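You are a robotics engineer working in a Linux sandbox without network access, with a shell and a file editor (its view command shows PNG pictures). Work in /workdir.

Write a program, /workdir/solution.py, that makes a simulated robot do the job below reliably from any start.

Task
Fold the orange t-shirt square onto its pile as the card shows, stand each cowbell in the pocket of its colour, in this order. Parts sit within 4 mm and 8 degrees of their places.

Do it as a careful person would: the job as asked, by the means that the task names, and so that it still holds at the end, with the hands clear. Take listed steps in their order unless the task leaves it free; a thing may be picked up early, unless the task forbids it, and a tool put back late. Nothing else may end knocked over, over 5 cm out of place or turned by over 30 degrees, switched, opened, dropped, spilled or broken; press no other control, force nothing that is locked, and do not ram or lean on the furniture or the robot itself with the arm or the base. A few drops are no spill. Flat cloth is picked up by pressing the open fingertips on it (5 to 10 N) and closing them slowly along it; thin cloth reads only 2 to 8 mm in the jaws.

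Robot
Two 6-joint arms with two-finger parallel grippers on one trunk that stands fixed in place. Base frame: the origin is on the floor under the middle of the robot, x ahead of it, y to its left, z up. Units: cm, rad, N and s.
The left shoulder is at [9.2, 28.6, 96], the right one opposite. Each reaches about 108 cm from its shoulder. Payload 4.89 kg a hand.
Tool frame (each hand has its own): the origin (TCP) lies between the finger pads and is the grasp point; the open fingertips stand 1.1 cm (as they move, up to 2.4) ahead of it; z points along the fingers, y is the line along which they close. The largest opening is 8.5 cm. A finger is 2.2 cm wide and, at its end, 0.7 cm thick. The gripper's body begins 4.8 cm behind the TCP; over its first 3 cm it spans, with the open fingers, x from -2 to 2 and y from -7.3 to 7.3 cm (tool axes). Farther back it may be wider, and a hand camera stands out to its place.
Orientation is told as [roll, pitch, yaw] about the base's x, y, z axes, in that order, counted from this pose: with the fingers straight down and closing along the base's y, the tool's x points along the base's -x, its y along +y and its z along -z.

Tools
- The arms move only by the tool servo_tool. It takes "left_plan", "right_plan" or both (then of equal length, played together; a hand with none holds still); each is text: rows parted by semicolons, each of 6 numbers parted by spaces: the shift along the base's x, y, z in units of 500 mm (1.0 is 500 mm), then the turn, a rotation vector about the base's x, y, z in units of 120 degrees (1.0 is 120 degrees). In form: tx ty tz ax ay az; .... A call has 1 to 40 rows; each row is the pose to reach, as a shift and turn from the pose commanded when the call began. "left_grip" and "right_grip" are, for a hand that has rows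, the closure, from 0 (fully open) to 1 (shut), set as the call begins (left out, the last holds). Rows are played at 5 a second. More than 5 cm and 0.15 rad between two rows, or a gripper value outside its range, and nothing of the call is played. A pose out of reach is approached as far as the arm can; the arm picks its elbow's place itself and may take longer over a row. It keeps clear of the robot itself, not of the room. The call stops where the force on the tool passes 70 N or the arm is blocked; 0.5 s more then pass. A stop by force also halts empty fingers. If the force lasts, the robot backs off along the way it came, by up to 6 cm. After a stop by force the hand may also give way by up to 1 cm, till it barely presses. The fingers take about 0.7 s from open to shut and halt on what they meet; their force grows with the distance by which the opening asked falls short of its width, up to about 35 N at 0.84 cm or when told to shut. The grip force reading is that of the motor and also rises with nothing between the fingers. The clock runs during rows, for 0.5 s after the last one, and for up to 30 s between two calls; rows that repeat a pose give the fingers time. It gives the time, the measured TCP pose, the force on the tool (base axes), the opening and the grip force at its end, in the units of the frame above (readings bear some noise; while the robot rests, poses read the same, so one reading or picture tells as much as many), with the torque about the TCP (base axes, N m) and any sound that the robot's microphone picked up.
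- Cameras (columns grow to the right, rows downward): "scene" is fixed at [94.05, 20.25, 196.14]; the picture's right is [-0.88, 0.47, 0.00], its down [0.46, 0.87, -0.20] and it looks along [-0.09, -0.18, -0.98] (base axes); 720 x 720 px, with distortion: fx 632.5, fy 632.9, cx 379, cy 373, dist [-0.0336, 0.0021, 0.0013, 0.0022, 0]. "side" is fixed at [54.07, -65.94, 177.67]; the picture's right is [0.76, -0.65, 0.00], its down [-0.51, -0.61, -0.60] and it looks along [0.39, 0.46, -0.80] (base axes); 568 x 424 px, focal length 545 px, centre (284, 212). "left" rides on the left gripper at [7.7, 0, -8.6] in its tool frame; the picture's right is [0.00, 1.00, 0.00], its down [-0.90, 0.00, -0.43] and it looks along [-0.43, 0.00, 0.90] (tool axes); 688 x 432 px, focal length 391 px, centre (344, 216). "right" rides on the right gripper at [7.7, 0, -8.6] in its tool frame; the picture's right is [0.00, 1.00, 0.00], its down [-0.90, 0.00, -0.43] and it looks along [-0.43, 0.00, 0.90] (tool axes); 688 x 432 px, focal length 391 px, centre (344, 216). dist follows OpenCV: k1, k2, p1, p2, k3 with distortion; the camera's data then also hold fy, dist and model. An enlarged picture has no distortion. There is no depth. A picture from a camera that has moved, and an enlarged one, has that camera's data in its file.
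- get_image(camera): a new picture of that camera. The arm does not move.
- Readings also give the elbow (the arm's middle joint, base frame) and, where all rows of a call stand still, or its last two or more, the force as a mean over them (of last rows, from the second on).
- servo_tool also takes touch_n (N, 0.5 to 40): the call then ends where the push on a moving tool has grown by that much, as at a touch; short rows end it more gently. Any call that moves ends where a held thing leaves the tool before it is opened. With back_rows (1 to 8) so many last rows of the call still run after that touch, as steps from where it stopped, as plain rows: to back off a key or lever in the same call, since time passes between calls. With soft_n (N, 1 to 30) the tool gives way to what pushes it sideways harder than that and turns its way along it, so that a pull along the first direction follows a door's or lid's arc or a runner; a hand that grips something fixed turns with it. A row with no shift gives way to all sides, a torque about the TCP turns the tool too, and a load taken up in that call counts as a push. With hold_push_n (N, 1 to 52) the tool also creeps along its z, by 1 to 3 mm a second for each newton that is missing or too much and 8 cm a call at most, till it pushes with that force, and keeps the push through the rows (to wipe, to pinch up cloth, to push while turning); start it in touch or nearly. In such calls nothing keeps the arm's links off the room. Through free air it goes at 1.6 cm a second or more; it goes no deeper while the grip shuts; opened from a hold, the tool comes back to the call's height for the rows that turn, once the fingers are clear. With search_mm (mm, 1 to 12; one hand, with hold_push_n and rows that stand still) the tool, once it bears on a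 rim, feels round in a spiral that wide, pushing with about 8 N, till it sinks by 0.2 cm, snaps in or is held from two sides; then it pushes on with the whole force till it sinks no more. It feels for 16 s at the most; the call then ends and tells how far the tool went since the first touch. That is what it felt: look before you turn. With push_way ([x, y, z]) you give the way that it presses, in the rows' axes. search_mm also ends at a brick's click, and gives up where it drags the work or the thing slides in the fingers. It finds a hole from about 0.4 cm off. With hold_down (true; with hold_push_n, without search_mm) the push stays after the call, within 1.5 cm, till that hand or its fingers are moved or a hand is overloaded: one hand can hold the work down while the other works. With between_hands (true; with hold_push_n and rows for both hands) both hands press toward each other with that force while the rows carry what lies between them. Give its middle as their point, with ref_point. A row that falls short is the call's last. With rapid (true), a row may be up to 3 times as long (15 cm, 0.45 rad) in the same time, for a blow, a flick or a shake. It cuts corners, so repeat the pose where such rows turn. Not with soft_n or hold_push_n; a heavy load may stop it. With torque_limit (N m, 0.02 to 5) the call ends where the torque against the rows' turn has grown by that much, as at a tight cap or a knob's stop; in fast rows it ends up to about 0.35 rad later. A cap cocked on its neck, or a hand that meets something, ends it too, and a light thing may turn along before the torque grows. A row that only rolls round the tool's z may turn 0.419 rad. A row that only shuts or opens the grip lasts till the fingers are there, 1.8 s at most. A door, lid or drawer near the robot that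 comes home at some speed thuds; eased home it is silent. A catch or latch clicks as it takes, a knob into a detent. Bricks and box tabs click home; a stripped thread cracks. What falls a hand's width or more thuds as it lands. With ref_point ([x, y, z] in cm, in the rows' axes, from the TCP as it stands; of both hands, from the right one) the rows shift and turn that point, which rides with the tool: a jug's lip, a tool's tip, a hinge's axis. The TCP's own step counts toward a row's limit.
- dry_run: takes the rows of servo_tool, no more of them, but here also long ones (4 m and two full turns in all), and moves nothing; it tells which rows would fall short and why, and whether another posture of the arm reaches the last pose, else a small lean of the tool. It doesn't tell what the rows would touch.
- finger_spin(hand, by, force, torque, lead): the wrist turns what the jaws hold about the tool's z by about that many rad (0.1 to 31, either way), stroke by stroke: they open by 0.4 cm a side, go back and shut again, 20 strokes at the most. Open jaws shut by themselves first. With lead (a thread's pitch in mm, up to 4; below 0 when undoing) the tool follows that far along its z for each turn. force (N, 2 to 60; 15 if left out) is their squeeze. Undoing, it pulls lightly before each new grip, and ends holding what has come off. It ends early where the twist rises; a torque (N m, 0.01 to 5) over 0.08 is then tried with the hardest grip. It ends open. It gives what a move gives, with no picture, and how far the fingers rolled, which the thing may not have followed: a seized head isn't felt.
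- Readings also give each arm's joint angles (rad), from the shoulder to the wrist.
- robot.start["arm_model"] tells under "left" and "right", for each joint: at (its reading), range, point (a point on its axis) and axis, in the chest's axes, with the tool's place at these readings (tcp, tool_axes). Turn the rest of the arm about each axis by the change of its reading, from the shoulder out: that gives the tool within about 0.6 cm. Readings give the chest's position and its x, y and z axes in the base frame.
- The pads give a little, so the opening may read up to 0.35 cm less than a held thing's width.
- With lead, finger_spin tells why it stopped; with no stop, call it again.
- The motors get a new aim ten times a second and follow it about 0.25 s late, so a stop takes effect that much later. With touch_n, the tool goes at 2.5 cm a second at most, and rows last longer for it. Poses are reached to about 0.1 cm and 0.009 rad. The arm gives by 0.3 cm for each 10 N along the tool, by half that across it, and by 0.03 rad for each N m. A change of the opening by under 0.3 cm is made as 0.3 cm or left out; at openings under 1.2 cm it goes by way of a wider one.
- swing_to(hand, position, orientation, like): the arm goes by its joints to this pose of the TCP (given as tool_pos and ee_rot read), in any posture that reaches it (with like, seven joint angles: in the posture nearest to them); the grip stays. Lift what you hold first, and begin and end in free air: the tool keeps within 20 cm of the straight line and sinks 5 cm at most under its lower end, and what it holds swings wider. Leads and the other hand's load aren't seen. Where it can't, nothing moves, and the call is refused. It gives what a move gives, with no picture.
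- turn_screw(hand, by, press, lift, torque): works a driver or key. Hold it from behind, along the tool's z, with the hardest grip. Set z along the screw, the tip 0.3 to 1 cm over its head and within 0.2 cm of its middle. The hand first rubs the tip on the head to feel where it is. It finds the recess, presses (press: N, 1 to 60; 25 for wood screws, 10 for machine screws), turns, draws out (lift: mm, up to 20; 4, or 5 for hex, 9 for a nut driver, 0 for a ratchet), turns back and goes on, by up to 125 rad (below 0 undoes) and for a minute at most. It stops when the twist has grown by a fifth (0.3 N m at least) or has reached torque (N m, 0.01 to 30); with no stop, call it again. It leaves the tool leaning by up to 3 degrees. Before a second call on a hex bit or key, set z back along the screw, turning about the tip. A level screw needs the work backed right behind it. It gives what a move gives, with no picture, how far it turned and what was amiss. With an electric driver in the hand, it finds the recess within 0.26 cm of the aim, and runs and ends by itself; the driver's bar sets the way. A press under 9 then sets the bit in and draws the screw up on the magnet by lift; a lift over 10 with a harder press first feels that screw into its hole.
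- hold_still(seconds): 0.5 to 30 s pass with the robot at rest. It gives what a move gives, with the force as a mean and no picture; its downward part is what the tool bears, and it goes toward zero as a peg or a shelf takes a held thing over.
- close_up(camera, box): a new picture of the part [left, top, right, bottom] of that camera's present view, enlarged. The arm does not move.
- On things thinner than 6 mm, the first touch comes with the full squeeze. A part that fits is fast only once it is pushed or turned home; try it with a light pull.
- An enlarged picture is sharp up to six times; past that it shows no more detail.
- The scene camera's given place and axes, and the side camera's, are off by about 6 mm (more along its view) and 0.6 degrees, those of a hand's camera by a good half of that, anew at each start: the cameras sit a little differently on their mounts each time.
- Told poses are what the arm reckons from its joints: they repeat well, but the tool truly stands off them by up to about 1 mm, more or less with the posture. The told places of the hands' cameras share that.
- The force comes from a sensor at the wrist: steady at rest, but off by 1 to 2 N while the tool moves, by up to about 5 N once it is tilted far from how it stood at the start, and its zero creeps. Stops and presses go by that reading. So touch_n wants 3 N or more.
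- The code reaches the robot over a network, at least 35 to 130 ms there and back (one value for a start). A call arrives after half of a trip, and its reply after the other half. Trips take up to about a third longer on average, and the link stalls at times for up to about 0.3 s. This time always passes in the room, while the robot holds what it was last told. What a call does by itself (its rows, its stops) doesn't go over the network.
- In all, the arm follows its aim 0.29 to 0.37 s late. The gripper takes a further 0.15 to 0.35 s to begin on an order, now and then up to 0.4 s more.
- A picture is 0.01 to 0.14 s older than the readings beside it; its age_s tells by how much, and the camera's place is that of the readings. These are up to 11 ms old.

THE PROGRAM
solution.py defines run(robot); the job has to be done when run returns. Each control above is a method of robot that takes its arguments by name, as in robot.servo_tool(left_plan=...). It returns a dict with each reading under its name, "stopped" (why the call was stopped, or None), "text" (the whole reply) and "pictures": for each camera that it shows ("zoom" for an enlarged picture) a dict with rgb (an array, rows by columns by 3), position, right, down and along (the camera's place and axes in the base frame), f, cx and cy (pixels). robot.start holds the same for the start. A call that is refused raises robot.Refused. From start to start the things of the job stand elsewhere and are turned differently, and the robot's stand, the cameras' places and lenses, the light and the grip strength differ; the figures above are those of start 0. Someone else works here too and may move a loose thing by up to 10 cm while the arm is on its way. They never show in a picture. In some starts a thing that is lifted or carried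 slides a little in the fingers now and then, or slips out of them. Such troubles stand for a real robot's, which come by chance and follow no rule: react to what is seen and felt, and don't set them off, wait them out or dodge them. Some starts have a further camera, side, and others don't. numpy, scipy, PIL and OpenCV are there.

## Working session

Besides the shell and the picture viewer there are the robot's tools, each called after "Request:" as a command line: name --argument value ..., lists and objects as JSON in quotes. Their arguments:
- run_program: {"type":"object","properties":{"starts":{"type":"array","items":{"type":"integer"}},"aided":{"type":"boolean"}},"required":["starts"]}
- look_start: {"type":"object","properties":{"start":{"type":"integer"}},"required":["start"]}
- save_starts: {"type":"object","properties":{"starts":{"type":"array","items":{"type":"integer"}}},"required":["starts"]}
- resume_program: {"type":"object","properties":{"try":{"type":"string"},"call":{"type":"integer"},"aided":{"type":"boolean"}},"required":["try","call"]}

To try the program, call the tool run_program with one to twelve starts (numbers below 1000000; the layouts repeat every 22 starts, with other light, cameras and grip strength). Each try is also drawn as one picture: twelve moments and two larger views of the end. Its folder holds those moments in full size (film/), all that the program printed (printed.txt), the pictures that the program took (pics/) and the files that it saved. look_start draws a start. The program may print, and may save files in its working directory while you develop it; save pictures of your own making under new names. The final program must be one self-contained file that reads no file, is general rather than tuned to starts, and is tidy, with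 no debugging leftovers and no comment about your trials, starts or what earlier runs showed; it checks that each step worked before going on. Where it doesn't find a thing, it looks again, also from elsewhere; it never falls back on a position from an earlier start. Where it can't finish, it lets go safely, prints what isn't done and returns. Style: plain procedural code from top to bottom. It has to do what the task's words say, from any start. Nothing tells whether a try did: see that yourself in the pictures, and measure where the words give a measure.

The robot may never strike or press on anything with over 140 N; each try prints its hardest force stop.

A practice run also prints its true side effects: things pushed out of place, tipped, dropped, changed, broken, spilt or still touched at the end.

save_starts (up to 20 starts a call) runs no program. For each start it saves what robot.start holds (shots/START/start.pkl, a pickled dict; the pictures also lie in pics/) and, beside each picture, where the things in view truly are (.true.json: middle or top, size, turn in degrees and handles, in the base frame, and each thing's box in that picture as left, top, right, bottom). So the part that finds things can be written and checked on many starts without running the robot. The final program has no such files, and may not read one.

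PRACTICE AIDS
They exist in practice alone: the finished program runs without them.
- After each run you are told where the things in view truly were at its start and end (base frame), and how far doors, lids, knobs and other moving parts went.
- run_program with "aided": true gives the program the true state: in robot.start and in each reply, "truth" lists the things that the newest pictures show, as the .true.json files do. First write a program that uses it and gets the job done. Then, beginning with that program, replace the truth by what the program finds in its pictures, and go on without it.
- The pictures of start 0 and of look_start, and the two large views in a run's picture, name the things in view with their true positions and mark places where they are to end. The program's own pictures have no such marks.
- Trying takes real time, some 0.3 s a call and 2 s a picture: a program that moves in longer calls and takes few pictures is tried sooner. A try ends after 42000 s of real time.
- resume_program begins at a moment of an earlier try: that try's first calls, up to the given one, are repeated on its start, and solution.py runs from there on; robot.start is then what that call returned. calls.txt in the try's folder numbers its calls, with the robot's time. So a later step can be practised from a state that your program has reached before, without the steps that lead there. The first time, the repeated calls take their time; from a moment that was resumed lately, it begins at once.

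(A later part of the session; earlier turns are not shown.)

Request:
run_program --starts '[1628,1629,1630,1631,1632,1633,1635,1636,1638,1641,1645,1647]' --aided true

```text
start 1628: the program ran to its end; ended at 546 s after 280 calls; force stops 3, the hardest at 87 N; side effects: prize pile was pushed out of place; picture: runs/018_start1628/film.png
truly, at the start (base frame, cm): orange t-shirt middle [86.2, -13.4, 77.5], its own corners (two of the hem, then the upper outer ends) [[81.6, -12.6, 74.3], [85.3, -14.4, 74.1], [88.3, -21.7, 74.1], [87.4, -3.0, 74.1]], the middle of its top edge [91.7, -13.7, 74.7], 21% lying open; prize board middle [76.4, 27.4, 75.2], turned 11.0 degrees; gold cowbell middle [78.5, 1.9, 76.9], turned -111.0 degrees; silver cowbell middle [86.3, 19.3, 76.9], turned 32.0 degrees; red cowbell middle [66.8, 16.7, 76.9], turned 55.0 degrees; green cowbell middle [65.8, 28.0, 76.9], turned 83.0 degrees; blue cowbell middle [88.4, 44.9, 76.9], turned 5.0 degrees
truly, at the end (base frame, cm): orange t-shirt middle [85.3, -55.9, 76.9], its own corners (two of the hem, then the upper outer ends) [[95.5, -49.8, 77.5], [97.3, -54.4, 74.2], [84.2, -59.0, 77.1], [87.1, -56.6, 77.4]], the middle of its top edge [96.3, -58.4, 74.5], 19% lying open; prize board middle [76.6, 27.7, 75.2], turned 10.0 degrees; gold cowbell middle [78.4, 17.2, 78.7], turned -170.0 degrees; silver cowbell middle [77.6, 22.5, 78.7], turned 9.0 degrees; red cowbell middle [76.5, 27.8, 78.7], turned 10.0 degrees; green cowbell middle [75.6, 32.9, 78.7], turned 9.0 degrees; blue cowbell middle [74.6, 38.4, 78.7], turned 10.0 degrees; folded orange t-shirt middle [81.3, -44.6, 77.1], turned -72.0 degrees; folded orange t-shirt middle [82.0, -43.2, 75.0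], turned -75.0 degrees

start 1629: the program ran to its end; ended at 523 s after 246 calls; force stops 0; side effects: none; picture: runs/018_start1629/film.png
truly, at the start (base frame, cm): orange t-shirt middle [76.8, -19.7, 77.5], its own corners (two of the hem, then the upper outer ends) [[72.2, -20.4, 74.3], [76.3, -20.9, 74.1], [81.6, -26.7, 74.1], [74.4, -9.5, 74.1]], the middle of its top edge [82.1, -18.0, 74.7], 20% lying open; prize board middle [69.3, 16.9, 75.2], turned 0.0 degrees; gold cowbell middle [61.1, 23.3, 76.9], turned -48.0 degrees; silver cowbell middle [67.9, 35.4, 76.9], turned -117.0 degrees; red cowbell middle [84.9, 13.6, 76.9], turned 25.0 degrees; green cowbell middle [59.8, 11.1, 76.9], turned 170.0 degrees; blue cowbell middle [61.1, -0.1, 76.9], turned -68.0 degrees; folded orange t-shirt middle [69.7, -52.0, 77.1], turned -95.0 degrees; folded orange t-shirt middle [70.7, -52.2, 75.0], turned -98.0 degrees
truly, at the end (base frame, cm): orange t-shirt middle [70.0, -55.8, 78.2], its own corners (two of the hem, then the upper outer ends) [[80.5, -49.9, 78.4], [80.8, -59.0, 76.1], [71.8, -57.0, 78.7], [71.9, -54.4, 79.7]], the middle of its top edge [79.9, -59.2, 77.6], 22% lying open; prize board middle [69.1, 17.1, 75.2], turned 0.0 degrees; gold cowbell middle [69.0, 6.3, 78.7], turned 180.0 degrees; silver cowbell middle [69.2, 11.7, 78.7], turned 179.0 degrees; red cowbell middle [69.0, 17.1, 78.7], turned -1.0 degrees; green cowbell middle [69.2, 22.5, 78.7], turned 180.0 degrees; blue cowbell middle [69.1, 27.9, 78.7], turned -1.0 degrees; folded orange t-shirt middle [68.8, -47.7, 77.1], turned -93.0 degrees; folded orange t-shirt middle [69.8, -47.6, 75.0], turned -95.0 degrees

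start 1630: the program ran to its end; ended at 113 s after 54 calls; force stops 0; side effects: none; picture: runs/018_start1630/film.png
truly, at the start (base frame, cm): orange t-shirt middle [83.1, -26.5, 77.5], its own corners (two of the hem, then the upper outer ends) [[78.5, -26.9, 74.3], [82.6, -27.7, 74.1], [87.5, -33.9, 74.1], [81.5, -16.2, 74.1]], the middle of its top edge [88.5, -25.2, 74.6], 21% lying open; prize board middle [75.7, 10.0, 75.2], turned 4.0 degrees; gold cowbell middle [86.0, 13.9, 76.9], turned 104.0 degrees; silver cowbell middle [66.2, -12.6, 76.9], turned 1.0 degrees; red cowbell middle [80.7, 30.4, 76.9], turned -20.0 degrees; green cowbell middle [65.1, 31.3, 76.9], turned 41.0 degrees; blue cowbell middle [72.1, 33.7, 76.9], turned 149.0 degrees; folded orange t-shirt middle [76.8, -56.0, 77.1], turned -89.0 degrees; folded orange t-shirt middle [77.8, -55.6, 75.0], turned -91.0 degrees
truly, at the end (base frame, cm): orange t-shirt middle [83.1, -26.5, 77.5], its own corners (two of the hem, then the upper outer ends) [[78.5, -26.9, 74.3], [82.6, -27.7, 74.1], [87.5, -33.9, 74.1], [81.5, -16.2, 74.1]], the middle of its top edge [88.5, -25.2, 74.6], 21% lying open; prize board middle [76.7, 22.0, 75.2], turned 82.0 degrees; gold cowbell middle [93.4, 21.3, 76.9], turned 103.0 degrees; silver cowbell middle [88.9, 27.4, 76.9], turned 1.0 degrees; red cowbell middle [80.7, 30.4, 76.9], turned -20.0 degrees; green cowbell middle [65.1, 31.3, 76.9], turned 41.0 degrees; blue cowbell middle [72.1, 33.7, 76.9], turned 149.0 degrees; folded orange t-shirt middle [76.8, -56.0, 77.1], turned -89.0 degrees; folded orange t-shirt middle [77.8, -55.6, 75.0], turned -91.0 degrees
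Stopped, because the board with the pockets cannot be found. Not done: folding the shirt onto its pile; putting the board back; standing the cowbells in their pockets.

start 1631: the program ran to its end; ended at 615 s after 271 calls; force stops 0; side effects: prize pile was pushed out of place; picture: runs/018_start1631/film.png
truly, at the start (base frame, cm): orange t-shirt middle [91.6, -12.9, 77.5], its own corners (two of the hem, then the upper outer ends) [[88.0, -15.8, 74.3], [91.8, -14.2, 74.1], [99.2, -16.6, 74.1], [84.4, -5.3, 74.1]], the middle of its top edge [95.3, -8.9, 74.6], 21% lying open; prize board middle [63.4, 14.3, 75.2], turned 58.0 degrees; gold cowbell middle [57.7, 5.3, 76.9], turned -94.0 degrees; silver cowbell middle [52.7, 9.4, 76.9], turned 0.0 degrees; red cowbell middle [75.4, -0.1, 76.9], turned -14.0 degrees; green cowbell middle [50.5, 27.1, 76.9], turned -87.0 degrees; blue cowbell middle [63.0, -7.8, 76.9], turned 117.0 degrees
truly, at the end (base frame, cm): orange t-shirt middle [117.7, -48.2, 76.5], its own corners (two of the hem, then the upper outer ends) [[123.5, -37.2, 76.4], [123.3, -43.4, 75.7], [123.1, -50.0, 75.2], [118.3, -51.1, 74.9]], the middle of its top edge [127.2, -43.3, 75.5], 19% lying open; prize board middle [63.4, 14.3, 75.2], turned 58.0 degrees; gold cowbell middle [72.6, 8.6, 78.7], turned -122.0 degrees; silver cowbell middle [67.9, 11.5, 78.7], turned -122.0 degrees; red cowbell middle [63.5, 14.4, 78.7], turned -122.0 degrees; green cowbell middle [58.8, 17.1, 78.7], turned -121.0 degrees; blue cowbell middle [54.3, 20.1, 78.7], turned 58.0 degrees
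Not done well: the shirt stands out over its pile by 2.7 cm.

start 1632: the program ran to its end; ended at 467 s after 207 calls; force stops 0; side effects: prize pile was pushed out of place; picture: runs/018_start1632/film.png
truly, at the start (base frame, cm): orange t-shirt middle [82.3, -18.1, 77.5], its own corners (two of the hem, then the upper outer ends) [[78.4, -20.5, 74.3], [82.4, -19.5, 74.1], [89.4, -22.9, 74.1], [76.4, -9.6, 74.1]], the middle of its top edge [86.6, -14.7, 74.7], 21% lying open; prize board middle [83.5, 23.5, 75.2], turned 0.0 degrees; gold cowbell middle [73.2, 18.9, 76.9], turned -58.0 degrees; silver cowbell middle [74.5, 33.5, 76.9], turned -32.0 degrees; red cowbell middle [75.6, 27.6, 76.9], turned 168.0 degrees; green cowbell middle [97.4, 10.7, 76.9], turned -42.0 degrees; blue cowbell middle [80.5, -4.9, 76.9], turned -82.0 degrees
truly, at the end (base frame, cm): orange t-shirt middle [90.5, -63.8, 76.5], its own corners (two of the hem, then the upper outer ends) [[101.6, -54.9, 78.1], [100.3, -65.3, 74.6], [88.1, -66.4, 75.5], [93.5, -62.6, 80.0]], the middle of its top edge [99.6, -68.0, 74.2], 22% lying open; prize board middle [83.2, 23.5, 75.2], turned 0.0 degrees; gold cowbell middle [83.2, 12.7, 78.7], turned 1.0 degrees; silver cowbell middle [83.3, 18.1, 78.7], turned 0.0 degrees; red cowbell middle [83.1, 23.5, 78.7], turned -180.0 degrees; green cowbell middle [83.1, 28.9, 78.7], turned 0.0 degrees; blue cowbell middle [83.0, 34.3, 78.7], turned 0.0 degrees

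start 1633: the program ran to its end; ended at 473 s after 214 calls; force stops 0; side effects: prize pile was pushed out of place; picture: runs/018_start1633/film.png
truly, at the start (base frame, cm): orange t-shirt middle [74.5, -2.8, 77.5], its own corners (two of the hem, then the upper outer ends) [[69.9, -2.9, 74.3], [73.9, -4.0, 74.1], [78.4, -10.4, 74.1], [73.4, 7.6, 74.1]], the middle of its top edge [79.9, -1.9, 74.7], 21% lying open; prize board middle [63.3, 40.2, 75.2], turned 1.0 degrees; gold cowbell middle [55.4, 44.8, 76.9], turned 109.0 degrees; silver cowbell middle [75.2, 27.4, 76.9], turned 22.0 degrees; red cowbell middle [69.7, 12.4, 76.9], turned -128.0 degrees; green cowbell middle [56.0, 36.7, 76.9], turned 35.0 degrees; blue cowbell middle [82.1, 31.0, 76.9], turned -131.0 degrees
truly, at the end (base frame, cm): orange t-shirt middle [67.5, -42.4, 77.2], its own corners (two of the hem, then the upper outer ends) [[77.0, -34.8, 78.7], [79.1, -39.6, 76.8], [66.7, -40.6, 77.0], [69.1, -42.0, 77.3]], the middle of its top edge [77.6, -42.7, 76.4], 22% lying open; prize board middle [63.1, 40.2, 75.2], turned 1.0 degrees; gold cowbell middle [63.2, 29.5, 78.7], turned -178.0 degrees; silver cowbell middle [63.3, 34.8, 78.7], turned 1.0 degrees; red cowbell middle [63.0, 40.2, 78.7], turned -179.0 degrees; green cowbell middle [63.0, 45.6, 78.7], turned 2.0 degrees; blue cowbell middle [62.8, 51.1, 78.7], turned -179.0 degrees; folded orange t-shirt middle [67.0, -30.4, 77.1], turned -80.0 degrees; folded orange t-shirt middle [68.1, -29.1, 75.0], turned -82.0 degrees

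start 1635: the program ran to its end; ended at 453 s after 211 calls; force stops 0; side effects: prize pile was pushed out of place; picture: runs/018_start1635/film.png
truly, at the start (base frame, cm): orange t-shirt middle [74.1, -12.5, 77.5], its own corners (two of the hem, then the upper outer ends) [[69.7, -13.7, 74.3], [73.8, -13.8, 74.1], [79.7, -19.0, 74.1], [70.7, -2.6, 74.1]], the middle of its top edge [79.2, -10.3, 74.6], 21% lying open; prize board middle [70.2, 25.1, 75.2], turned -1.0 degrees; gold cowbell middle [92.6, 25.6, 76.9], turned 35.0 degrees; silver cowbell middle [83.5, 22.9, 76.9], turned -51.0 degrees; red cowbell middle [78.3, 9.7, 76.9], turned 32.0 degrees; green cowbell middle [61.3, 38.2, 76.9], turned -125.0 degrees; blue cowbell middle [66.1, -1.4, 76.9], turned -119.0 degrees
truly, at the end (base frame, cm): orange t-shirt middle [78.9, -54.9, 77.2], its own corners (two of the hem, then the upper outer ends) [[89.3, -48.2, 74.2], [86.9, -54.5, 74.4], [76.5, -57.9, 77.1], [86.2, -55.7, 79.3]], the middle of its top edge [86.0, -57.6, 74.2], 19% lying open; prize board middle [70.0, 25.3, 75.2], turned -2.0 degrees; gold cowbell middle [69.6, 14.6, 78.7], turned -3.0 degrees; silver cowbell middle [69.8, 19.9, 78.7], turned -2.0 degrees; red cowbell middle [70.0, 25.3, 78.7], turned -3.0 degrees; green cowbell middle [70.2, 30.7, 78.7], turned 178.0 degrees; blue cowbell middle [70.4, 36.1, 78.7], turned 177.0 degrees; folded orange t-shirt middle [74.7, -44.4, 77.1], turned -91.0 degrees; folded orange t-shirt middle [74.5, -38.0, 75.0], turned -105.0 degrees

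start 1636: the program ran to its end; ended at 338 s after 146 calls; force stops 0; side effects: prize pile was pushed out of place; picture: runs/018_start1636/film.png
truly, at the start (base frame, cm): orange t-shirt middle [64.6, -19.6, 77.5], its own corners (two of the hem, then the upper outer ends) [[60.1, -20.9, 74.3], [64.3, -20.9, 74.1], [70.2, -26.0, 74.1], [61.0, -9.8, 74.1]], the middle of its top edge [69.6, -17.4, 74.6], 21% lying open; prize board middle [83.6, 5.0, 75.2], turned 177.0 degrees; gold cowbell middle [63.2, 13.1, 76.9], turned 7.0 degrees; silver cowbell middle [66.1, 29.5, 76.9], turned -151.0 degrees; red cowbell middle [66.7, 6.0, 76.9], turned -137.0 degrees; green cowbell middle [59.1, 25.0, 76.9], turned 136.0 degrees; blue cowbell middle [65.5, 35.7, 76.9], turned 121.0 degrees; folded orange t-shirt middle [71.9, -50.5, 77.1], turned -119.0 degrees; folded orange t-shirt middle [72.8, -50.1, 75.0], turned -122.0 degrees
truly, at the end (base frame, cm): orange t-shirt middle [74.6, -55.0, 77.5], its own corners (two of the hem, then the upper outer ends) [[80.4, -52.4, 76.1], [81.6, -53.3, 74.6], [74.5, -57.3, 77.8], [78.5, -53.6, 79.2]], the middle of its top edge [82.3, -58.2, 75.0], 18% lying open; prize board middle [94.6, 15.6, 75.2], turned -173.0 degrees; gold cowbell middle [67.1, 21.1, 76.9], turned 11.0 degrees; silver cowbell middle [66.1, 29.5, 76.9], turned -151.0 degrees; red cowbell middle [76.0, 24.1, 76.9], turned -146.0 degrees; green cowbell middle [59.1, 25.0, 76.9], turned 136.0 degrees; blue cowbell middle [65.5, 35.7, 76.9], turned 121.0 degrees; folded orange t-shirt middle [70.1, -42.8, 77.1], turned -111.0 degrees; folded orange t-shirt middle [71.1, -42.1, 75.0], turned -114.0 degrees
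Stopped, because the pile does not slide to where it should. Not done: folding the shirt onto its pile; putting the board back; standing the cowbells in their pockets.

start 1638: the program ran to its end; ended at 30 s after 17 calls; force stops 0; side effects: none; picture: runs/018_start1638/film.png
truly, at the start (base frame, cm): orange t-shirt middle [75.8, -35.7, 77.5], its own corners (two of the hem, then the upper outer ends) [[71.4, -34.6, 74.3], [75.0, -36.6, 74.1], [77.6, -44.0, 74.1], [77.6, -25.4, 74.1]], the middle of its top edge [81.3, -36.2, 74.7], 21% lying open; prize board middle [85.7, -7.4, 75.2], turned -155.0 degrees; gold cowbell middle [59.0, -8.0, 76.9], turned 173.0 degrees; silver cowbell middle [69.8, 1.6, 76.9], turned 20.0 degrees; red cowbell middle [67.4, -9.2, 76.9], turned -58.0 degrees; green cowbell middle [65.9, 13.8, 76.9], turned -91.0 degrees; blue cowbell middle [57.4, 23.1, 76.9], turned -133.0 degrees; folded orange t-shirt middle [70.9, -59.8, 77.1], turned -111.0 degrees; folded orange t-shirt middle [71.9, -59.5, 75.0], turned -113.0 degrees
truly, at the end (base frame, cm): orange t-shirt middle [75.8, -35.7, 77.5], its own corners (two of the hem, then the upper outer ends) [[71.4, -34.6, 74.3], [75.0, -36.6, 74.1], [77.6, -44.0, 74.1], [77.6, -25.4, 74.1]], the middle of its top edge [81.3, -36.2, 74.7], 21% lying open; prize board middle [85.7, -7.4, 75.2], turned -155.0 degrees; gold cowbell middle [59.0, -8.0, 76.9], turned 173.0 degrees; silver cowbell middle [69.8, 1.6, 76.9], turned 20.0 degrees; red cowbell middle [67.4, -9.2, 76.9], turned -58.0 degrees; green cowbell middle [65.9, 13.8, 76.9], turned -91.0 degrees; blue cowbell middle [57.4, 23.1, 76.9], turned -133.0 degrees; folded orange t-shirt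 middle [70.9, -59.8, 77.1], turned -111.0 degrees; folded orange t-shirt middle [71.9, -59.5, 75.0], turned -113.0 degrees
Stopped, because the board with the pockets cannot be found. Not done: finding the things; folding the shirt onto its pile; putting the board back; standing the cowbells in their pockets.

start 1641: the program ran to its end; ended at 645 s after 293 calls; force stops 0; side effects: none; picture: runs/018_start1641/film.png
truly, at the start (base frame, cm): orange t-shirt middle [87.7, -16.1, 77.5], its own corners (two of the hem, then the upper outer ends) [[84.4, -19.3, 74.3], [88.0, -17.4, 74.1], [95.7, -19.2, 74.1], [80.0, -9.0, 74.1]], the middle of its top edge [91.2, -11.8, 74.7], 21% lying open; prize board middle [48.7, 16.9, 75.2], turned 140.0 degrees; gold cowbell middle [65.8, -3.4, 76.9], turned -101.0 degrees; silver cowbell middle [37.3, 20.0, 76.9], turned 57.0 degrees; red cowbell middle [62.8, 16.5, 76.9], turned -99.0 degrees; green cowbell middle [46.7, 0.4, 76.9], turned 129.0 degrees; blue cowbell middle [73.6, -1.2, 76.9], turned -50.0 degrees
truly, at the end (base frame, cm): orange t-shirt middle [112.0, -35.9, 77.6], its own corners (two of the hem, then the upper outer ends) [[111.2, -25.6, 78.5], [119.1, -28.8, 74.9], [115.6, -37.4, 75.0], [109.8, -37.4, 78.8]], the middle of its top edge [117.1, -28.3, 78.9], 17% lying open; prize board middle [48.8, 16.7, 75.2], turned 140.0 degrees; gold cowbell middle [55.8, 25.0, 78.7], turned -39.0 degrees; silver cowbell middle [52.3, 20.9, 78.7], turned 140.0 degrees; red cowbell middle [48.7, 16.7, 78.7], turned -40.0 degrees; green cowbell middle [45.3, 12.6, 78.7], turned 141.0 degrees; blue cowbell middle [41.8, 8.4, 78.7], turned -40.0 degrees

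start 1645: the program ran to its end; ended at 630 s after 277 calls; force stops 0; side effects: none; picture: runs/018_start1645/film.png
truly, at the start (base frame, cm): orange t-shirt middle [90.0, -23.0, 77.5], its own corners (two of the hem, then the upper outer ends) [[88.4, -27.4, 74.3], [90.9, -24.0, 74.1], [98.5, -22.3, 74.1], [80.0, -20.1, 74.1]], the middle of its top edge [91.2, -17.6, 74.7], 20% lying open; prize board middle [52.9, 13.9, 75.2], turned 46.0 degrees; gold cowbell middle [66.7, -5.9, 76.9], turned -97.0 degrees; silver cowbell middle [61.0, 23.2, 76.9], turned -155.0 degrees; red cowbell middle [58.8, -5.5, 76.9], turned 153.0 degrees; green cowbell middle [75.8, 5.5, 76.9], turned -53.0 degrees; blue cowbell middle [47.0, 8.2, 76.9], turned 43.0 degrees
truly, at the end (base frame, cm): orange t-shirt middle [115.8, -44.2, 76.9], its own corners (two of the hem, then the upper outer ends) [[127.4, -36.9, 75.2], [124.8, -39.1, 74.7], [115.8, -49.1, 75.7], [110.9, -47.8, 78.1]], the middle of its top edge [125.9, -42.7, 75.5], 18% lying open; prize board middle [52.8, 13.9, 75.2], turned 46.0 degrees; gold cowbell middle [60.7, 6.3, 78.7], turned -134.0 degrees; silver cowbell middle [56.8, 10.2, 78.7], turned 45.0 degrees; red cowbell middle [52.9, 13.9, 78.7], turned 46.0 degrees; green cowbell middle [48.9, 17.6, 78.7], turned -134.0 degrees; blue cowbell middle [45.0, 21.3, 78.7], turned 46.0 degrees
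Not done well: the shirt stands out over its pile by 2.9 cm.

start 1647: the program ran to its end; ended at 1296 s after 570 calls; force stops 0; side effects: prize pile was pushed out of place; picture: runs/018_start1647/film.png
truly, at the start (base frame, cm): orange t-shirt middle [82.9, -23.1, 77.5], its own corners (two of the hem, then the upper outer ends) [[78.3, -23.5, 74.3], [82.4, -24.3, 74.1], [87.2, -30.5, 74.1], [81.3, -12.8, 74.1]], the middle of its top edge [88.3, -21.9, 74.6], 21% lying open; prize board middle [84.9, 6.6, 75.2], turned 177.0 degrees; gold cowbell middle [91.7, 27.7, 76.9], turned 117.0 degrees; silver cowbell middle [74.0, 26.4, 76.9], turned 100.0 degrees; red cowbell middle [72.8, -3.2, 76.9], turned -115.0 degrees; green cowbell middle [75.7, 17.9, 76.9], turned 102.0 degrees; blue cowbell middle [71.4, 3.6, 76.9], turned 55.0 degrees
truly, at the end (base frame, cm): orange t-shirt middle [93.1, -70.7, 76.1], its own corners (two of the hem, then the upper outer ends) [[98.0, -61.7, 76.0], [104.3, -64.8, 75.4], [92.2, -74.4, 75.6], [95.0, -71.1, 76.7]], the middle of its top edge [102.3, -68.3, 76.0], 19% lying open; prize board middle [85.2, 6.8, 75.2], turned 178.0 degrees; gold cowbell middle [85.5, 17.6, 78.7], turned 178.0 degrees; silver cowbell middle [84.6, 12.3, 77.8], turned 178.0 degrees; red cowbell middle [85.1, 6.9, 78.7], turned -3.0 degrees; green cowbell middle [85.0, 1.3, 78.7], turned 178.0 degrees; blue cowbell middle [84.9, -4.1, 78.7], turned -2.0 degrees
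Stopped, because a cowbell cannot be found, taken or seated. Not done: standing the cowbells in their pockets.
```

```bash
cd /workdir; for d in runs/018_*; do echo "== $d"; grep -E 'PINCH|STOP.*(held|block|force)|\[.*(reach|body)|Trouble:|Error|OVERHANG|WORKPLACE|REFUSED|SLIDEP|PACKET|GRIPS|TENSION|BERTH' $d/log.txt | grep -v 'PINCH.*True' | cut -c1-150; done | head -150
```

```text
== runs/018_start1628
WORKPLACE -58.82 1.0 2.6 pile [20.47, -98.72] 14.04 [10.87, 9.54] {'depth': 3.3, 'over': 1.5, 'tip': 40, 'slack': 0.5, 'first tip': 8, 'collar': 0.5, 
012 lower_bell<carry_bell<set_aside t=27.6 real=84 STOP stopped in row 8 (left hand): the force on the too  | l [25.1, -20.4, 1.7] F[0.1, -0.1, 0.1] w
024 lower_bell<carry_bell<set_aside t=52.2 real=155 STOP stopped in row 8 (left hand): the force on the too  | l [4.0, -29.5, 1.7] F[-0.4, 0.0, 0.4] w
TENSION 1.45
PACKET [11.53, -49.31] 93.73 [10.56, 9.48]
BERTH [16.38, -85.22]
080 slide_pile<put_on_pile<fold_shirt t=208.9 real=2661 STOP stopped in row 8 (right hand): the force on the to  | r [18.6, -98.9, 3.6] F[-1.0, 0.1, 5
SLIDEPILE [16.38, -85.22] [16.27, -85.36] 14.47 [10.73, 9.04] pile0 [17.7, -84.1, 1.0] 12 pile1 [16.8, -85.4, 3.1] 14 None
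PACKET [11.58, -49.18] 92.91 [10.55, 9.53]
GRIPS 0.9 l [-6.9, 7.2] lean 36 cam 90 r [-7.2, -7.0] lean 0 cam 90
OVERHANG [1.98, 0.94, -0.24, 1.16] pile0 [17.7, -84.1, 1.0] 12 pile1 [16.8, -85.4, 3.1] 14 {'centre': [16.6, -84.6, 5.5], 'corners': [[5.7, -78.2, 5.4
107 slide_pile<put_on_pile<fold_shirt t=258.9 real=3716 STOP stopped in row 10 (right hand): the force on the t  | r [14.3, -85.3, 5.4] F[0.0, -0.3, 4
115 slide_pile<put_on_pile<fold_shirt t=274.4 real=4198 STOP stopped in row 11 (right hand): the force on the t  | r [16.1, -89.2, 4.9] F[-0.3, -0.1, 
123 slide_pile<put_on_pile<fold_shirt t=289.4 real=4527 STOP stopped in row 12 (right hand): the force on the t  | r [16.6, -91.8, 4.6] F[-0.9, 0.3, 4
SLIDEPILE [20.5, -98.97] [20.24, -97.35] -63.44 [13.1, 10.6] pile0 [19.8, -92.3, 1.0] 16 pile1 [19.1, -93.7, 3.1] 18 None
152 lower_bell<seat_held_bell<carry_bell t=344.0 real=4841 STOP stopped in row 10 (left hand): the force on the to  | l [15.6, -32.0, 3.5] F[0.4, 0.4,
166 lower_bell<seat_held_bell<carry_bell t=369.7 real=4909 STOP stopped in row 9 (left hand): the force on the too  | l [14.7, -26.7, 3.5] F[0.3, -0.4
180 lower_bell<seat_held_bell<carry_bell t=394.4 real=4968 STOP stopped in row 3 (left hand): the force on the too  | l [13.9, -21.4, 5.8] F[1.4, 0.7,
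188 seat_held_bell<carry_bell<seat_bells t=402.8 real=5003 STOP stopped in row 4 (left hand): the force on the too  | l [13.8, -21.5, 6.2] F[-0.4, 0.0
189 lower_bell<seat_held_bell<carry_bell t=403.9 real=5007 STOP stopped in row 2 (left hand): the force on the too  | l [13.8, -21.5, 6.2] F[-0.2, 0.1
197 seat_held_bell<carry_bell<seat_bells t=412.3 real=5038 STOP stopped in row 4 (left hand): the force on the too  | l [13.9, -21.4, 6.2] F[-0.5, 1.0
198 lower_bell<seat_held_bell<carry_bell t=413.3 real=5042 STOP stopped in row 2 (left hand): the force on the too  | l [13.9, -21.4, 6.2] F[-0.6, 0.0
201 lower_bell<seat_held_bell<carry_bell t=416.6 real=5054 STOP stopped in row 1 (left hand): the force on the too  | l [13.7, -21.3, 6.2] F[0.4, -0.6
207 lower_bell<seat_held_bell<carry_bell t=423.2 real=5081 STOP stopped in row 2 (left hand): the force on the too  | l [14.0, -21.4, 6.2] F[-1.1, -0.
210 lower_bell<seat_held_bell<carry_bell t=426.6 real=5093 STOP stopped in row 3 (left hand): the force on the too  | l [13.8, -21.4, 6.2] F[-1.4, -0.
216 lower_bell<seat_held_bell<carry_bell t=433.3 real=5118 STOP stopped in row 3 (left hand): the force on the too  | l [14.0, -21.3, 6.1] F[-2.9, -0.
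233 lower_bell<seat_held_bell<carry_bell t=459.8 real=5187 STOP stopped in row 8 (left hand): the force on the too  | l [13.8, -21.4, 3.7] F[0.1, -0.4
243 carry_bell<seat_bells t=479.5 real=5236 STOP stopped in row 8 (left hand): the held thing left   | l [7.8, -18.7, 9.4] F[0.6, -0.1, 0.0] w0.00 g22
257 lower_bell<seat_held_bell<carry_bell t=505.7 real=5311 STOP stopped in row 7 (left hand): the force on the too  | l [12.8, -16.0, 4.2] F[0.1, 0.1,
261 lower_bell<seat_held_bell<carry_bell t=511.0 real=5326 STOP stopped in row 10 (left hand): the force on the to  | l [12.7, -16.2, 3.6] F[0.5, -0.2
275 lower_bell<seat_held_bell<carry_bell t=536.1 real=5393 STOP stopped in row 9 (left hand): the force on the too  | l [11.7, -10.7, 3.5] F[0.7, 0.2,
== runs/018_start1629
WORKPLACE -52.36 1.0 2.6 pile [15.97, -90.74] -6.34 [10.8, 9.24] {'depth': 2.6, 'over': 1.5, 'tip': 40, 'slack': 0.5, 'first tip': 10, 'collar': 0.5, 
012 lower_bell<carry_bell<set_aside t=25.5 real=79 STOP stopped in row 8 (left hand): the force on the too  | l [5.5, -23.5, 1.7] F[0.4, 0.1, 0.4] w2.
024 lower_bell<carry_bell<set_aside t=50.4 real=146 STOP stopped in row 7 (left hand): the force on the too  | l [8.4, -3.9, 1.7] F[0.7, -1.0, 0.7] w2
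036 lower_bell<carry_bell<set_aside t=77.4 real=224 STOP stopped in row 8 (left hand): the force on the too  | l [26.5, -20.5, 1.7] F[0.1, -0.4, 0.5] 
048 lower_bell<carry_bell<set_aside t=102.0 real=288 STOP stopped in row 8 (left hand): the force on the too  | l [35.6, -23.5, 1.7] F[0.1, -0.1, 1.1]
TENSION 3.74
PACKET [11.4, -43.03] 92.39 [10.84, 9.26]
BERTH [14.02, -78.31]
103 slide_pile<put_on_pile<fold_shirt t=255.2 real=2880 STOP stopped in row 8 (right hand): the force on the to  | r [14.2, -90.7, 4.0] F[-0.2, 0.0, 0
SLIDEPILE [14.02, -78.31] [13.77, -78.36] -6.63 [10.75, 9.08] pile0 [15.5, -78.8, 1.0] -8 pile1 [14.5, -78.6, 3.1] -6 None
PACKET [11.39, -43.01] 92.56 [10.85, 9.3]
GRIPS 0.9 l [-7.9, 7.0] lean 36 cam 90 r [-8.1, -6.9] lean 0 cam 90
OVERHANG [1.76, 1.93, -0.19, 1.98] pile0 [15.5, -78.8, 1.0] -8 pile1 [14.5, -78.6, 3.1] -6 {'centre': [14.0, -78.0, 5.7], 'corners': [[3.6, -85.7, 4.7
130 slide_pile<put_on_pile<fold_shirt t=306.1 real=3938 STOP stopped in row 10 (right hand): the force on the t  | r [11.9, -78.2, 5.2] F[-0.4, 0.1, 4
138 slide_pile<put_on_pile<fold_shirt t=321.8 real=4354 STOP stopped in row 12 (right hand): the force on the t  | r [12.7, -82.2, 4.5] F[-1.0, 0.6, 2
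144 slide_pile<put_on_pile<fold_shirt t=334.0 real=4613 STOP stopped in row 12 (right hand): the force on the t  | r [14.5, -89.0, 4.5] F[-0.5, 0.8, 2
SLIDEPILE [16.03, -90.81] [16.25, -89.77] -2.12 [11.64, 11.56] pile0 [16.7, -86.5, 1.0] -6 pile1 [15.7, -86.6, 3.1] -4 None
173 lower_bell<seat_held_bell<carry_bell t=392.2 real=4902 STOP stopped in row 8 (left hand): the force on the too  | l [16.5, -32.6, 3.5] F[0.7, -0.3
187 lower_bell<seat_held_bell<carry_bell t=421.7 real=4970 STOP stopped in row 6 (left hand): the force on the too  | l [16.3, -27.2, 4.0] F[0.3, -0.8
191 lower_bell<seat_held_bell<carry_bell t=426.3 real=4981 STOP stopped in row 6 (left hand): the force on the too  | l [16.3, -27.3, 4.0] F[0.3, -0.4
195 lower_bell<seat_held_bell<carry_bell t=431.2 real=4995 STOP stopped in row 6 (left hand): the force on the too  | l [16.1, -27.2, 4.1] F[0.2, 0.1,
199 lower_bell<seat_held_bell<carry_bell t=436.3 real=5008 STOP stopped in row 8 (left hand): the force on the too  | l [16.6, -27.2, 3.6] F[0.9, -0.2
213 lower_bell<seat_held_bell<carry_bell t=461.8 real=5064 STOP stopped in row 8 (left hand): the force on the too  | l [16.5, -21.8, 3.5] F[0.7, -0.2
227 lower_bell<seat_held_bell<carry_bell t=486.9 real=5120 STOP stopped in row 8 (left hand): the force on the too  | l [16.7, -16.5, 3.5] F[0.5, -0.5
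241 lower_bell<seat_held_bell<carry_bell t=512.8 real=5184 STOP stopped in row 8 (left hand): the force on the too  | l [16.7, -11.0, 3.5] F[0.0, -1.1
== runs/018_start1630
WORKPLACE -48.5 1.0 2.6 pile [14.0, -94.17] 0.0 [10.67, 9.17] {'depth': 4.0, 'over': 1.5, 'tip': 40, 'slack': 0.5, 'first tip': 8, 'collar': 0.5, 'pre
012 lower_bell<carry_bell<set_aside t=28.7 real=89 STOP stopped in row 9 (left hand): the force on the too  | l [26.5, -11.5, 1.7] F[-0.4, -0.3, 0.7] 
024 lower_bell<carry_bell<set_aside t=54.8 real=162 STOP stopped in row 8 (left hand): the force on the too  | l [31.0, -17.5, 1.7] F[0.3, -0.9, 1.4] 
== runs/018_start1631
WORKPLACE -35.97 -1.0 2.6 pile [14.93, -97.28] -5.19 [10.79, 9.37] {'depth': 3.3, 'over': 1.5, 'tip': 40, 'slack': 0.5, 'first tip': 8, 'collar': 0.5,
012 lower_bell<carry_bell<set_aside t=28.9 real=79 STOP stopped in row 8 (left hand): the force on the too  | l [41.6, -38.6, 1.7] F[0.6, 0.2, 1.3] w2
024 lower_bell<carry_bell<set_aside t=56.3 real=159 STOP stopped in row 8 (left hand): the force on the too  | l [37.0, -4.0, 1.7] F[0.3, -0.6, 0.8] w
038 lower_bell<carry_bell<set_aside t=87.3 real=236 STOP stopped in row 9 (left hand): the force on the too  | l [53.5, -31.0, 1.7] F[-0.2, -0.2, 0.6]
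052 lower_bell<carry_bell<set_aside t=120.2 real=324 STOP stopped in row 8 (left hand): the force on the too  | l [29.5, -5.5, 1.7] F[-0.5, 0.1, 1.1] 
TENSION 8.59
PINCH fold_in_half<fold_shirt False r [4.8, -15.7, 0.1] lean 39 w3.03 l [17.8, -14.2, 0.1] lean 11 w3.03
PACKET [12.09, -43.77] -91.17 [10.91, 9.6]
BERTH [13.02, -70.94]
122 slide_pile<put_on_pile<fold_shirt t=317.1 real=3280 STOP stopped in row 8 (right hand): the force on the to  | r [13.5, -95.9, 4.2] F[-0.9, -1.1, 
SLIDEPILE [13.02, -70.94] [13.04, -70.85] -4.29 [10.68, 9.17] pile0 [14.7, -71.3, 1.0] -8 pile1 [13.7, -71.2, 3.1] -5 None
PACKET [11.95, -43.86] -92.16 [10.85, 9.69]
GRIPS 0.9 l [-6.6, 7.3] lean 36 cam -90 r [-7.8, -7.4] lean 0 cam -90
OVERHANG [2.72, 0.96, -0.02, 2.12] pile0 [14.7, -71.3, 1.0] -8 pile1 [13.7, -71.2, 3.1] -5 {'centre': [13.7, -71.3, 5.6], 'corners': [[3.3, -79.1, 5.4
149 slide_pile<put_on_pile<fold_shirt t=370.7 real=4465 STOP stopped in row 11 (right hand): the force on the t  | r [11.6, -69.6, 5.4] F[-0.8, -1.6, 
157 slide_pile<put_on_pile<fold_shirt t=388.5 real=4767 STOP stopped in row 12 (right hand): the force on the t  | r [11.5, -77.4, 4.2] F[-1.2, -0.7, 
SLIDEPILE [15.01, -97.19] [14.61, -95.79] -90.0 [14.0, 10.6] pile0 [16.8, -91.7, 1.0] -7 pile1 [15.7, -93.1, 3.1] -3 None
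194 lower_bell<seat_held_bell<carry_bell t=461.1 real=5016 STOP stopped in row 10 (left hand): the force on the to  | l [24.9, -34.1, 3.5] F[-0.4, 0.4
210 lower_bell<seat_held_bell<carry_bell t=492.8 real=5089 STOP stopped in row 9 (left hand): the force on the too  | l [23.6, -28.8, 3.5] F[0.0, 0.2,
226 lower_bell<seat_held_bell<carry_bell t=526.2 real=5173 STOP stopped in row 10 (left hand): the force on the to  | l [22.5, -23.7, 3.6] F[-0.9, -0.
240 lower_bell<seat_held_bell<carry_bell t=556.5 real=5250 STOP stopped in row 8 (left hand): the force on the too  | l [21.2, -18.4, 3.6] F[-0.1, -0.
254 lower_bell<seat_held_bell<carry_bell t=587.1 real=5327 STOP stopped in row 5 (left hand): the force on the too  | l [19.8, -13.1, 4.0] F[-0.5, -0.
258 lower_bell<seat_held_bell<carry_bell t=591.6 real=5344 STOP stopped in row 4 (left hand): the force on the too  | l [19.8, -13.4, 4.2] F[-0.4, 0.0
262 lower_bell<seat_held_bell<carry_bell t=596.3 real=5360 STOP stopped in row 5 (left hand): the force on the too  | l [19.5, -13.2, 4.0] F[-0.3, 0.3
266 lower_bell<seat_held_bell<carry_bell t=601.5 real=5375 STOP stopped in row 8 (left hand): the force on the too  | l [20.0, -13.1, 3.6] F[-0.6, 0.0
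== runs/018_start1632
WORKPLACE -54.0 1.0 1.8 pile [21.17, -102.33] 0.0 [10.83, 9.33] {'depth': 3.3, 'over': 1.5, 'tip': 40, 'slack': 0.5, 'first tip': 8, 'collar': 0.5, 'p
012 lower_bell<carry_bell<set_aside t=28.2 real=74 STOP stopped in row 8 (left hand): the force on the too  | l [26.5, -22.0, 1.7] F[0.4, -0.1, 0.4] w
024 lower_bell<carry_bell<set_aside t=56.0 real=152 STOP stopped in row 9 (left hand): the force on the too  | l [26.8, -13.3, 1.8] F[0.0, 0.3, -0.6] 
TENSION 1.64
PACKET [10.08, -44.92] 90.0 [10.58, 9.58]
BERTH [11.9, -70.43]
079 slide_pile<put_on_pile<fold_shirt t=207.8 real=2612 STOP stopped in row 8 (right hand): the force on the to  | r [19.2, -102.5, 3.6] F[-2.2, -0.4,
SLIDEPILE [11.9, -70.43] [11.87, -70.33] -1.33 [10.73, 9.06] pile0 [13.5, -70.2, 1.0] -4 pile1 [12.5, -70.4, 3.1] -1 None
PACKET [10.08, -44.83] 90.0 [10.58, 9.67]
GRIPS 1.81 l [-7.6, 7.4] lean 36 cam 90 r [-5.3, -7.4] lean -9 cam 90
OVERHANG [1.41, 1.73, 0.02, 1.16] pile0 [13.5, -70.2, 1.0] -4 pile1 [12.5, -70.4, 3.1] -1 {'centre': [12.2, -70.3, 5.7], 'corners': [[3.0, -61.3, 5.8]
108 slide_pile<put_on_pile<fold_shirt t=272.2 real=4097 STOP stopped in row 11 (right hand): the force on the t  | r [10.0, -70.4, 5.2] F[-0.5, -1.1, 
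117 slide_pile<put_on_pile<fold_shirt t=291.7 real=4550 STOP stopped in row 12 (right hand): the force on the t  | r [11.6, -81.6, 3.9] F[-1.0, 1.3, 1
SLIDEPILE [21.07, -102.43] [20.96, -101.06] 91.79 [14.92, 11.34] pile0 [21.6, -93.6, 1.0] -2 pile1 [20.6, -94.4, 3.1] 1 None
146 lower_bell<seat_held_bell<carry_bell t=353.5 real=4868 STOP stopped in row 9 (left hand): the force on the too  | l [15.7, -31.3, 3.5] F[0.4, -0.3
160 lower_bell<seat_held_bell<carry_bell t=379.7 real=4923 STOP stopped in row 7 (left hand): the force on the too  | l [15.8, -25.8, 3.5] F[0.2, 0.1,
174 lower_bell<seat_held_bell<carry_bell t=404.3 real=4981 STOP stopped in row 8 (left hand): the force on the too  | l [15.7, -20.4, 3.5] F[0.8, 0.0,
188 lower_bell<seat_held_bell<carry_bell t=429.5 real=5039 STOP stopped in row 9 (left hand): the force on the too  | l [15.6, -15.1, 3.6] F[0.1, -0.3
202 lower_bell<seat_held_bell<carry_bell t=456.6 real=5121 STOP stopped in row 9 (left hand): the force on the too  | l [15.4, -9.7, 3.6] F[0.4, -0.2,
== runs/018_start1633
WORKPLACE -57.36 1.0 2.6 pile [14.54, -96.26] 8.75 [10.86, 9.36] {'depth': 3.3, 'over': 3.5, 'tip': 40, 'slack': 0.5, 'first tip': 8, 'collar': 0.5, '
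012 lower_bell<carry_bell<set_aside t=28.0 real=91 STOP stopped in row 8 (left hand): the force on the too  | l [22.0, -23.4, 1.7] F[0.1, 0.5, 0.7] w2
024 lower_bell<carry_bell<set_aside t=54.0 real=167 STOP stopped in row 8 (left hand): the force on the too  | l [29.5, -19.1, 1.7] F[0.8, 0.2, 0.8] w
TENSION 4.84
PACKET [10.25, -48.44] 90.0 [10.75, 9.75]
BERTH [13.81, -86.18]
079 slide_pile<put_on_pile<fold_shirt t=210.2 real=2899 STOP stopped in row 8 (right hand): the force on the to  | r [12.6, -96.7, 4.0] F[-0.3, 0.3, -
081 slide_pile<put_on_pile<fold_shirt t=214.8 real=2926 STOP stopped in row 4 (right hand): the held thing left  | r [11.9, -86.1, 8.1] F[0.0, 0.2, -0
SLIDEPILE [13.81, -86.18] [13.87, -86.4] 8.33 [10.63, 9.03] pile0 [15.7, -85.2, 1.0] 6 pile1 [14.6, -86.3, 3.1] 8 None
PACKET [10.25, -48.36] 90.0 [10.75, 9.83]
GRIPS 0.6 l [-6.8, 7.4] lean 23 cam 90 r [-7.6, -7.6] lean 0 cam -90
OVERHANG [1.95, -0.15, -0.17, 1.74] pile0 [15.7, -85.2, 1.0] 6 pile1 [14.6, -86.3, 3.1] 8 {'centre': [14.3, -86.5, 5.5], 'corners': [[4.4, -79.0, 5.7]
107 slide_pile<put_on_pile<fold_shirt t=263.9 real=4059 STOP stopped in row 11 (right hand): the force on the t  | r [12.0, -86.6, 5.3] F[-0.7, -0.5, 
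115 slide_pile<put_on_pile<fold_shirt t=279.2 real=4485 STOP stopped in row 12 (right hand): the force on the t  | r [13.1, -89.6, 4.8] F[-0.4, -0.4, 
123 slide_pile<put_on_pile<fold_shirt t=294.3 real=4791 STOP stopped in row 11 (right hand): the force on the t  | r [12.5, -91.2, 5.1] F[-0.5, 0.0, 3
SLIDEPILE [14.51, -96.43] [14.48, -94.08] -77.37 [12.99, 10.17] pile0 [15.4, -87.9, 1.0] 8 pile1 [14.3, -89.2, 3.1] 10 None
153 lower_bell<seat_held_bell<carry_bell t=359.1 real=5049 STOP stopped in row 8 (left hand): the force on the too  | l [10.7, -29.3, 3.5] F[0.9, -0.4
167 lower_bell<seat_held_bell<carry_bell t=386.4 real=5129 STOP stopped in row 8 (left hand): the force on the too  | l [10.8, -24.1, 3.6] F[0.6, 0.0,
181 lower_bell<seat_held_bell<carry_bell t=412.3 real=5195 STOP stopped in row 8 (left hand): the force on the too  | l [10.8, -18.6, 3.5] F[0.5, -0.1
195 lower_bell<seat_held_bell<carry_bell t=437.4 real=5258 STOP stopped in row 9 (left hand): the force on the too  | l [10.6, -13.2, 3.5] F[0.9, 0.2,
209 lower_bell<seat_held_bell<carry_bell t=463.8 real=5330 STOP stopped in row 8 (left hand): the force on the too  | l [10.5, -7.8, 3.6] F[0.4, 0.0, 
== runs/018_start1635
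WORKPLACE -50.66 1.0 2.6 pile [18.16, -91.26] -21.8 [10.89, 9.22] {'depth': 3.3, 'over': 3.0, 'tip': 22, 'slack': 0.5, 'first tip': 8, 'collar': 0.5, 
012 lower_bell<carry_bell<set_aside t=26.8 real=73 STOP stopped in row 8 (left hand): the force on the too  | l [23.5, -11.5, 1.7] F[0.7, 0.0, 0.1] w2
024 lower_bell<carry_bell<set_aside t=53.5 real=157 STOP stopped in row 8 (left hand): the force on the too  | l [29.5, -14.5, 1.7] F[0.0, -0.4, 0.9] 
TENSION 5.93
PACKET [10.92, -42.16] 90.0 [10.83, 8.92]
BERTH [14.54, -71.74]
079 slide_pile<put_on_pile<fold_shirt t=204.6 real=2758 STOP stopped in row 8 (right hand): the force on the to  | r [16.1, -91.3, 4.0] F[0.2, 0.5, -0
081 slide_pile<put_on_pile<fold_shirt t=210.2 real=2791 STOP stopped in row 3 (right hand): the held thing left  | r [12.4, -71.4, 8.0] F[-0.1, 0.7, -
SLIDEPILE [14.54, -71.74] [14.71, -71.7] -22.31 [10.73, 9.17] pile0 [15.7, -71.6, 1.0] -25 pile1 [14.8, -72.0, 3.1] -22 None
PACKET [11.0, -42.16] 90.0 [10.83, 8.92]
GRIPS 7.87 l [-6.9, 6.7] lean 36 cam 90 r [-7.6, -6.4] lean 12 cam 90
OVERHANG [2.22, 1.93, -0.18, 0.32] pile0 [15.7, -71.6, 1.0] -25 pile1 [14.8, -72.0, 3.1] -22 {'centre': [15.0, -71.3, 5.5], 'corners': [[2.6, -75.3, 5
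107 slide_pile<put_on_pile<fold_shirt t=257.7 real=3968 STOP stopped in row 10 (right hand): the force on the t  | r [12.8, -71.8, 5.2] F[-0.8, 0.4, 3
115 slide_pile<put_on_pile<fold_shirt t=273.8 real=4452 STOP stopped in row 11 (right hand): the force on the t  | r [14.1, -81.5, 4.8] F[-0.3, 0.7, 2
121 slide_pile<put_on_pile<fold_shirt t=285.9 real=4726 STOP stopped in row 11 (right hand): the force on the t  | r [14.6, -87.1, 4.8] F[0.3, -0.2, 2
SLIDEPILE [17.98, -91.24] [17.65, -88.73] -81.03 [16.08, 11.5] pile0 [17.1, -81.9, 1.0] -15 pile1 [17.3, -88.3, 3.1] -1 None
150 lower_bell<seat_held_bell<carry_bell t=342.3 real=4941 STOP stopped in row 8 (left hand): the force on the too  | l [12.1, -29.3, 3.7] F[0.0, -0.2
164 lower_bell<seat_held_bell<carry_bell t=367.9 real=4994 STOP stopped in row 9 (left hand): the force on the too  | l [12.3, -23.9, 3.5] F[0.1, -0.2
178 lower_bell<seat_held_bell<carry_bell t=393.2 real=5048 STOP stopped in row 9 (left hand): the force on the too  | l [12.7, -18.6, 3.5] F[-0.2, 0.1
```

```bash
cd /workdir && cat rows.py tmp/peek.py mont.py; ls runs/018_start1628/pics | tail -40
```

```text
"""montage of cloth stages: python3 rows.py 'runpattern' [scale] -> tmp/a.jpg"""
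from dl import *
G=core('a_base.py','b_see.py','c_find.py'); g=type('g',(),G); st=G['state']
def setup2(s):
    st.clear(); st.update(origin=s['origin'],axes=s['axes'],reply=s['reply'],tint=dict(s['tint']),mount=dict(s['mount'])); g.set_frame(s['origin'][:2],g.bearing(s['axes'][:,0])); return s['shot']
def centre(sh):
    d=sh['along']+(-0.19)*sh['down']*1.0; d=sh['along']*np.cos(.148)-sh['down']*np.sin(.148); return (sh['position']-d*sh['position'][2]/d[2])[:2]
def cell(s,half=27,sc=4,h=None,mid=None):
    sh=setup2(s); a=s.get('args'); o=s.get('outline')
    if mid is None: mid=(o.max(0)+o.min(0))/2 if o is not None else centre(sh)
    if h is None: h=a[2] if a else 4.1
    v=g.plan_view(sh,mid,half,h,sc); im=v['rgb'].copy(); p0=v['places'][0,0]
    P=lambda q:np.round((np.asarray(q)[...,1::-1]-p0[::-1])*sc).astype(np.int32)
    if o is not None and OUT: cv2.polylines(im,[P(o)],True,(0,255,0),1)
    for hand,p,R,w in s.get('marks',[]):
        y=R[:2,1]/np.linalg.norm(R[:2,1]); cv2.line(im,tuple(P(p-y*w/2).tolist()),tuple(P(p+y*w/2).tolist()),(255,0,255) if hand=='left' else (0,0,255),2)
    for n,c in (('pile0',(0,0,255)),('pile1',(0,255,255))):
        if n in s['truth'] and o is None:
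            t=tru(s,n); cv2.polylines(im,[P(g.box(t[0][:2],t[1]+90,np.array([10.95,9.1]),0))],True,c,1)
    return label(im[::-1,::-1],'%d/%d %d %s'%(s['start'],s['start']%22,s['n'],s['by'].split('<')[1 if s['by'].startswith('look<') and not s['by'].startswith('look<look') else -1][:12]))
OUT='-n' not in sys.argv
if __name__=='__main__':
    A=[a for a in sys.argv[1:] if a[0]!='-']; sc=float(A[1]) if len(A)>1 else 4; only=A[2].split(',') if len(A)>2 else None; half=float(A[3]) if len(A)>3 else 27; rows={}
    for s in shots(A[0]):
        by=s['by']
        if (only and any(w in by for w in only)) or (not only and ('outline' in s or any(w in by for w in('overhang','find_pile')) or by=='look')): rows.setdefault(s['dir'],[]).append(cell(s,half,sc))
    if only: out=tile([c for r in rows.values() for c in r],int(A[4]) if len(A)>4 else 6)
    else:
        n=max(map(len,rows.values())); out=tile([c for r in rows.values() for c in r+[r[0]*0]*(n-len(r))],n)
    save('/workdir/tmp/a.jpg',out)
from rows import *
rows={}
for s in shots(sys.argv[1],tag='peek'):
    im=s['shot']['rgb'][20:330,120:570]; rows.setdefault(s['dir'],[]).append(label(im,s['start']))
keep=[r for r in rows.values() if len(r)==3]
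save('/workdir/tmp/a.jpg',tile([c for r in keep for c in r],3))
import sys,glob
from dev_util import *
# usage: mont.py ncols height file...
n=int(sys.argv[1]); H=int(sys.argv[2]); ims=[]
for f in sys.argv[3:]:
    im=cv2.imread(f)[...,::-1]; k=H/max(im.shape[:2]); im=cv2.resize(im,None,fx=k,fy=k,interpolation=cv2.INTER_AREA).copy()
    cv2.putText(im,f.replace('runs/','').replace('pics/','').replace('.png','').replace('.jpg','').replace('start',''),(3,14),0,0.5,(255,255,0),1); ims.append(im)
save('/workdir/tmp/a.jpg',tile(ims,n))
183_left.json
183_left.png
190_left.json
190_left.png
193_left.json
193_left.png
198_left.json
198_left.png
206_left.json
206_left.png
208_left.json
208_left.png
213_left.json
213_left.png
259_left.json
259_left.png
262_left.json
262_left.png
264_left.json
264_left.png
269_left.json
269_left.png
276_left.json
276_left.png
279_left.json
279_left.png
287_left.json
287_left.png
289_left.json
289_left.png
295_left.json
295_left.png
306_left.json
306_left.png
308_left.json
308_left.png
314_left.json
314_left.png
321_left.json
321_left.png
```

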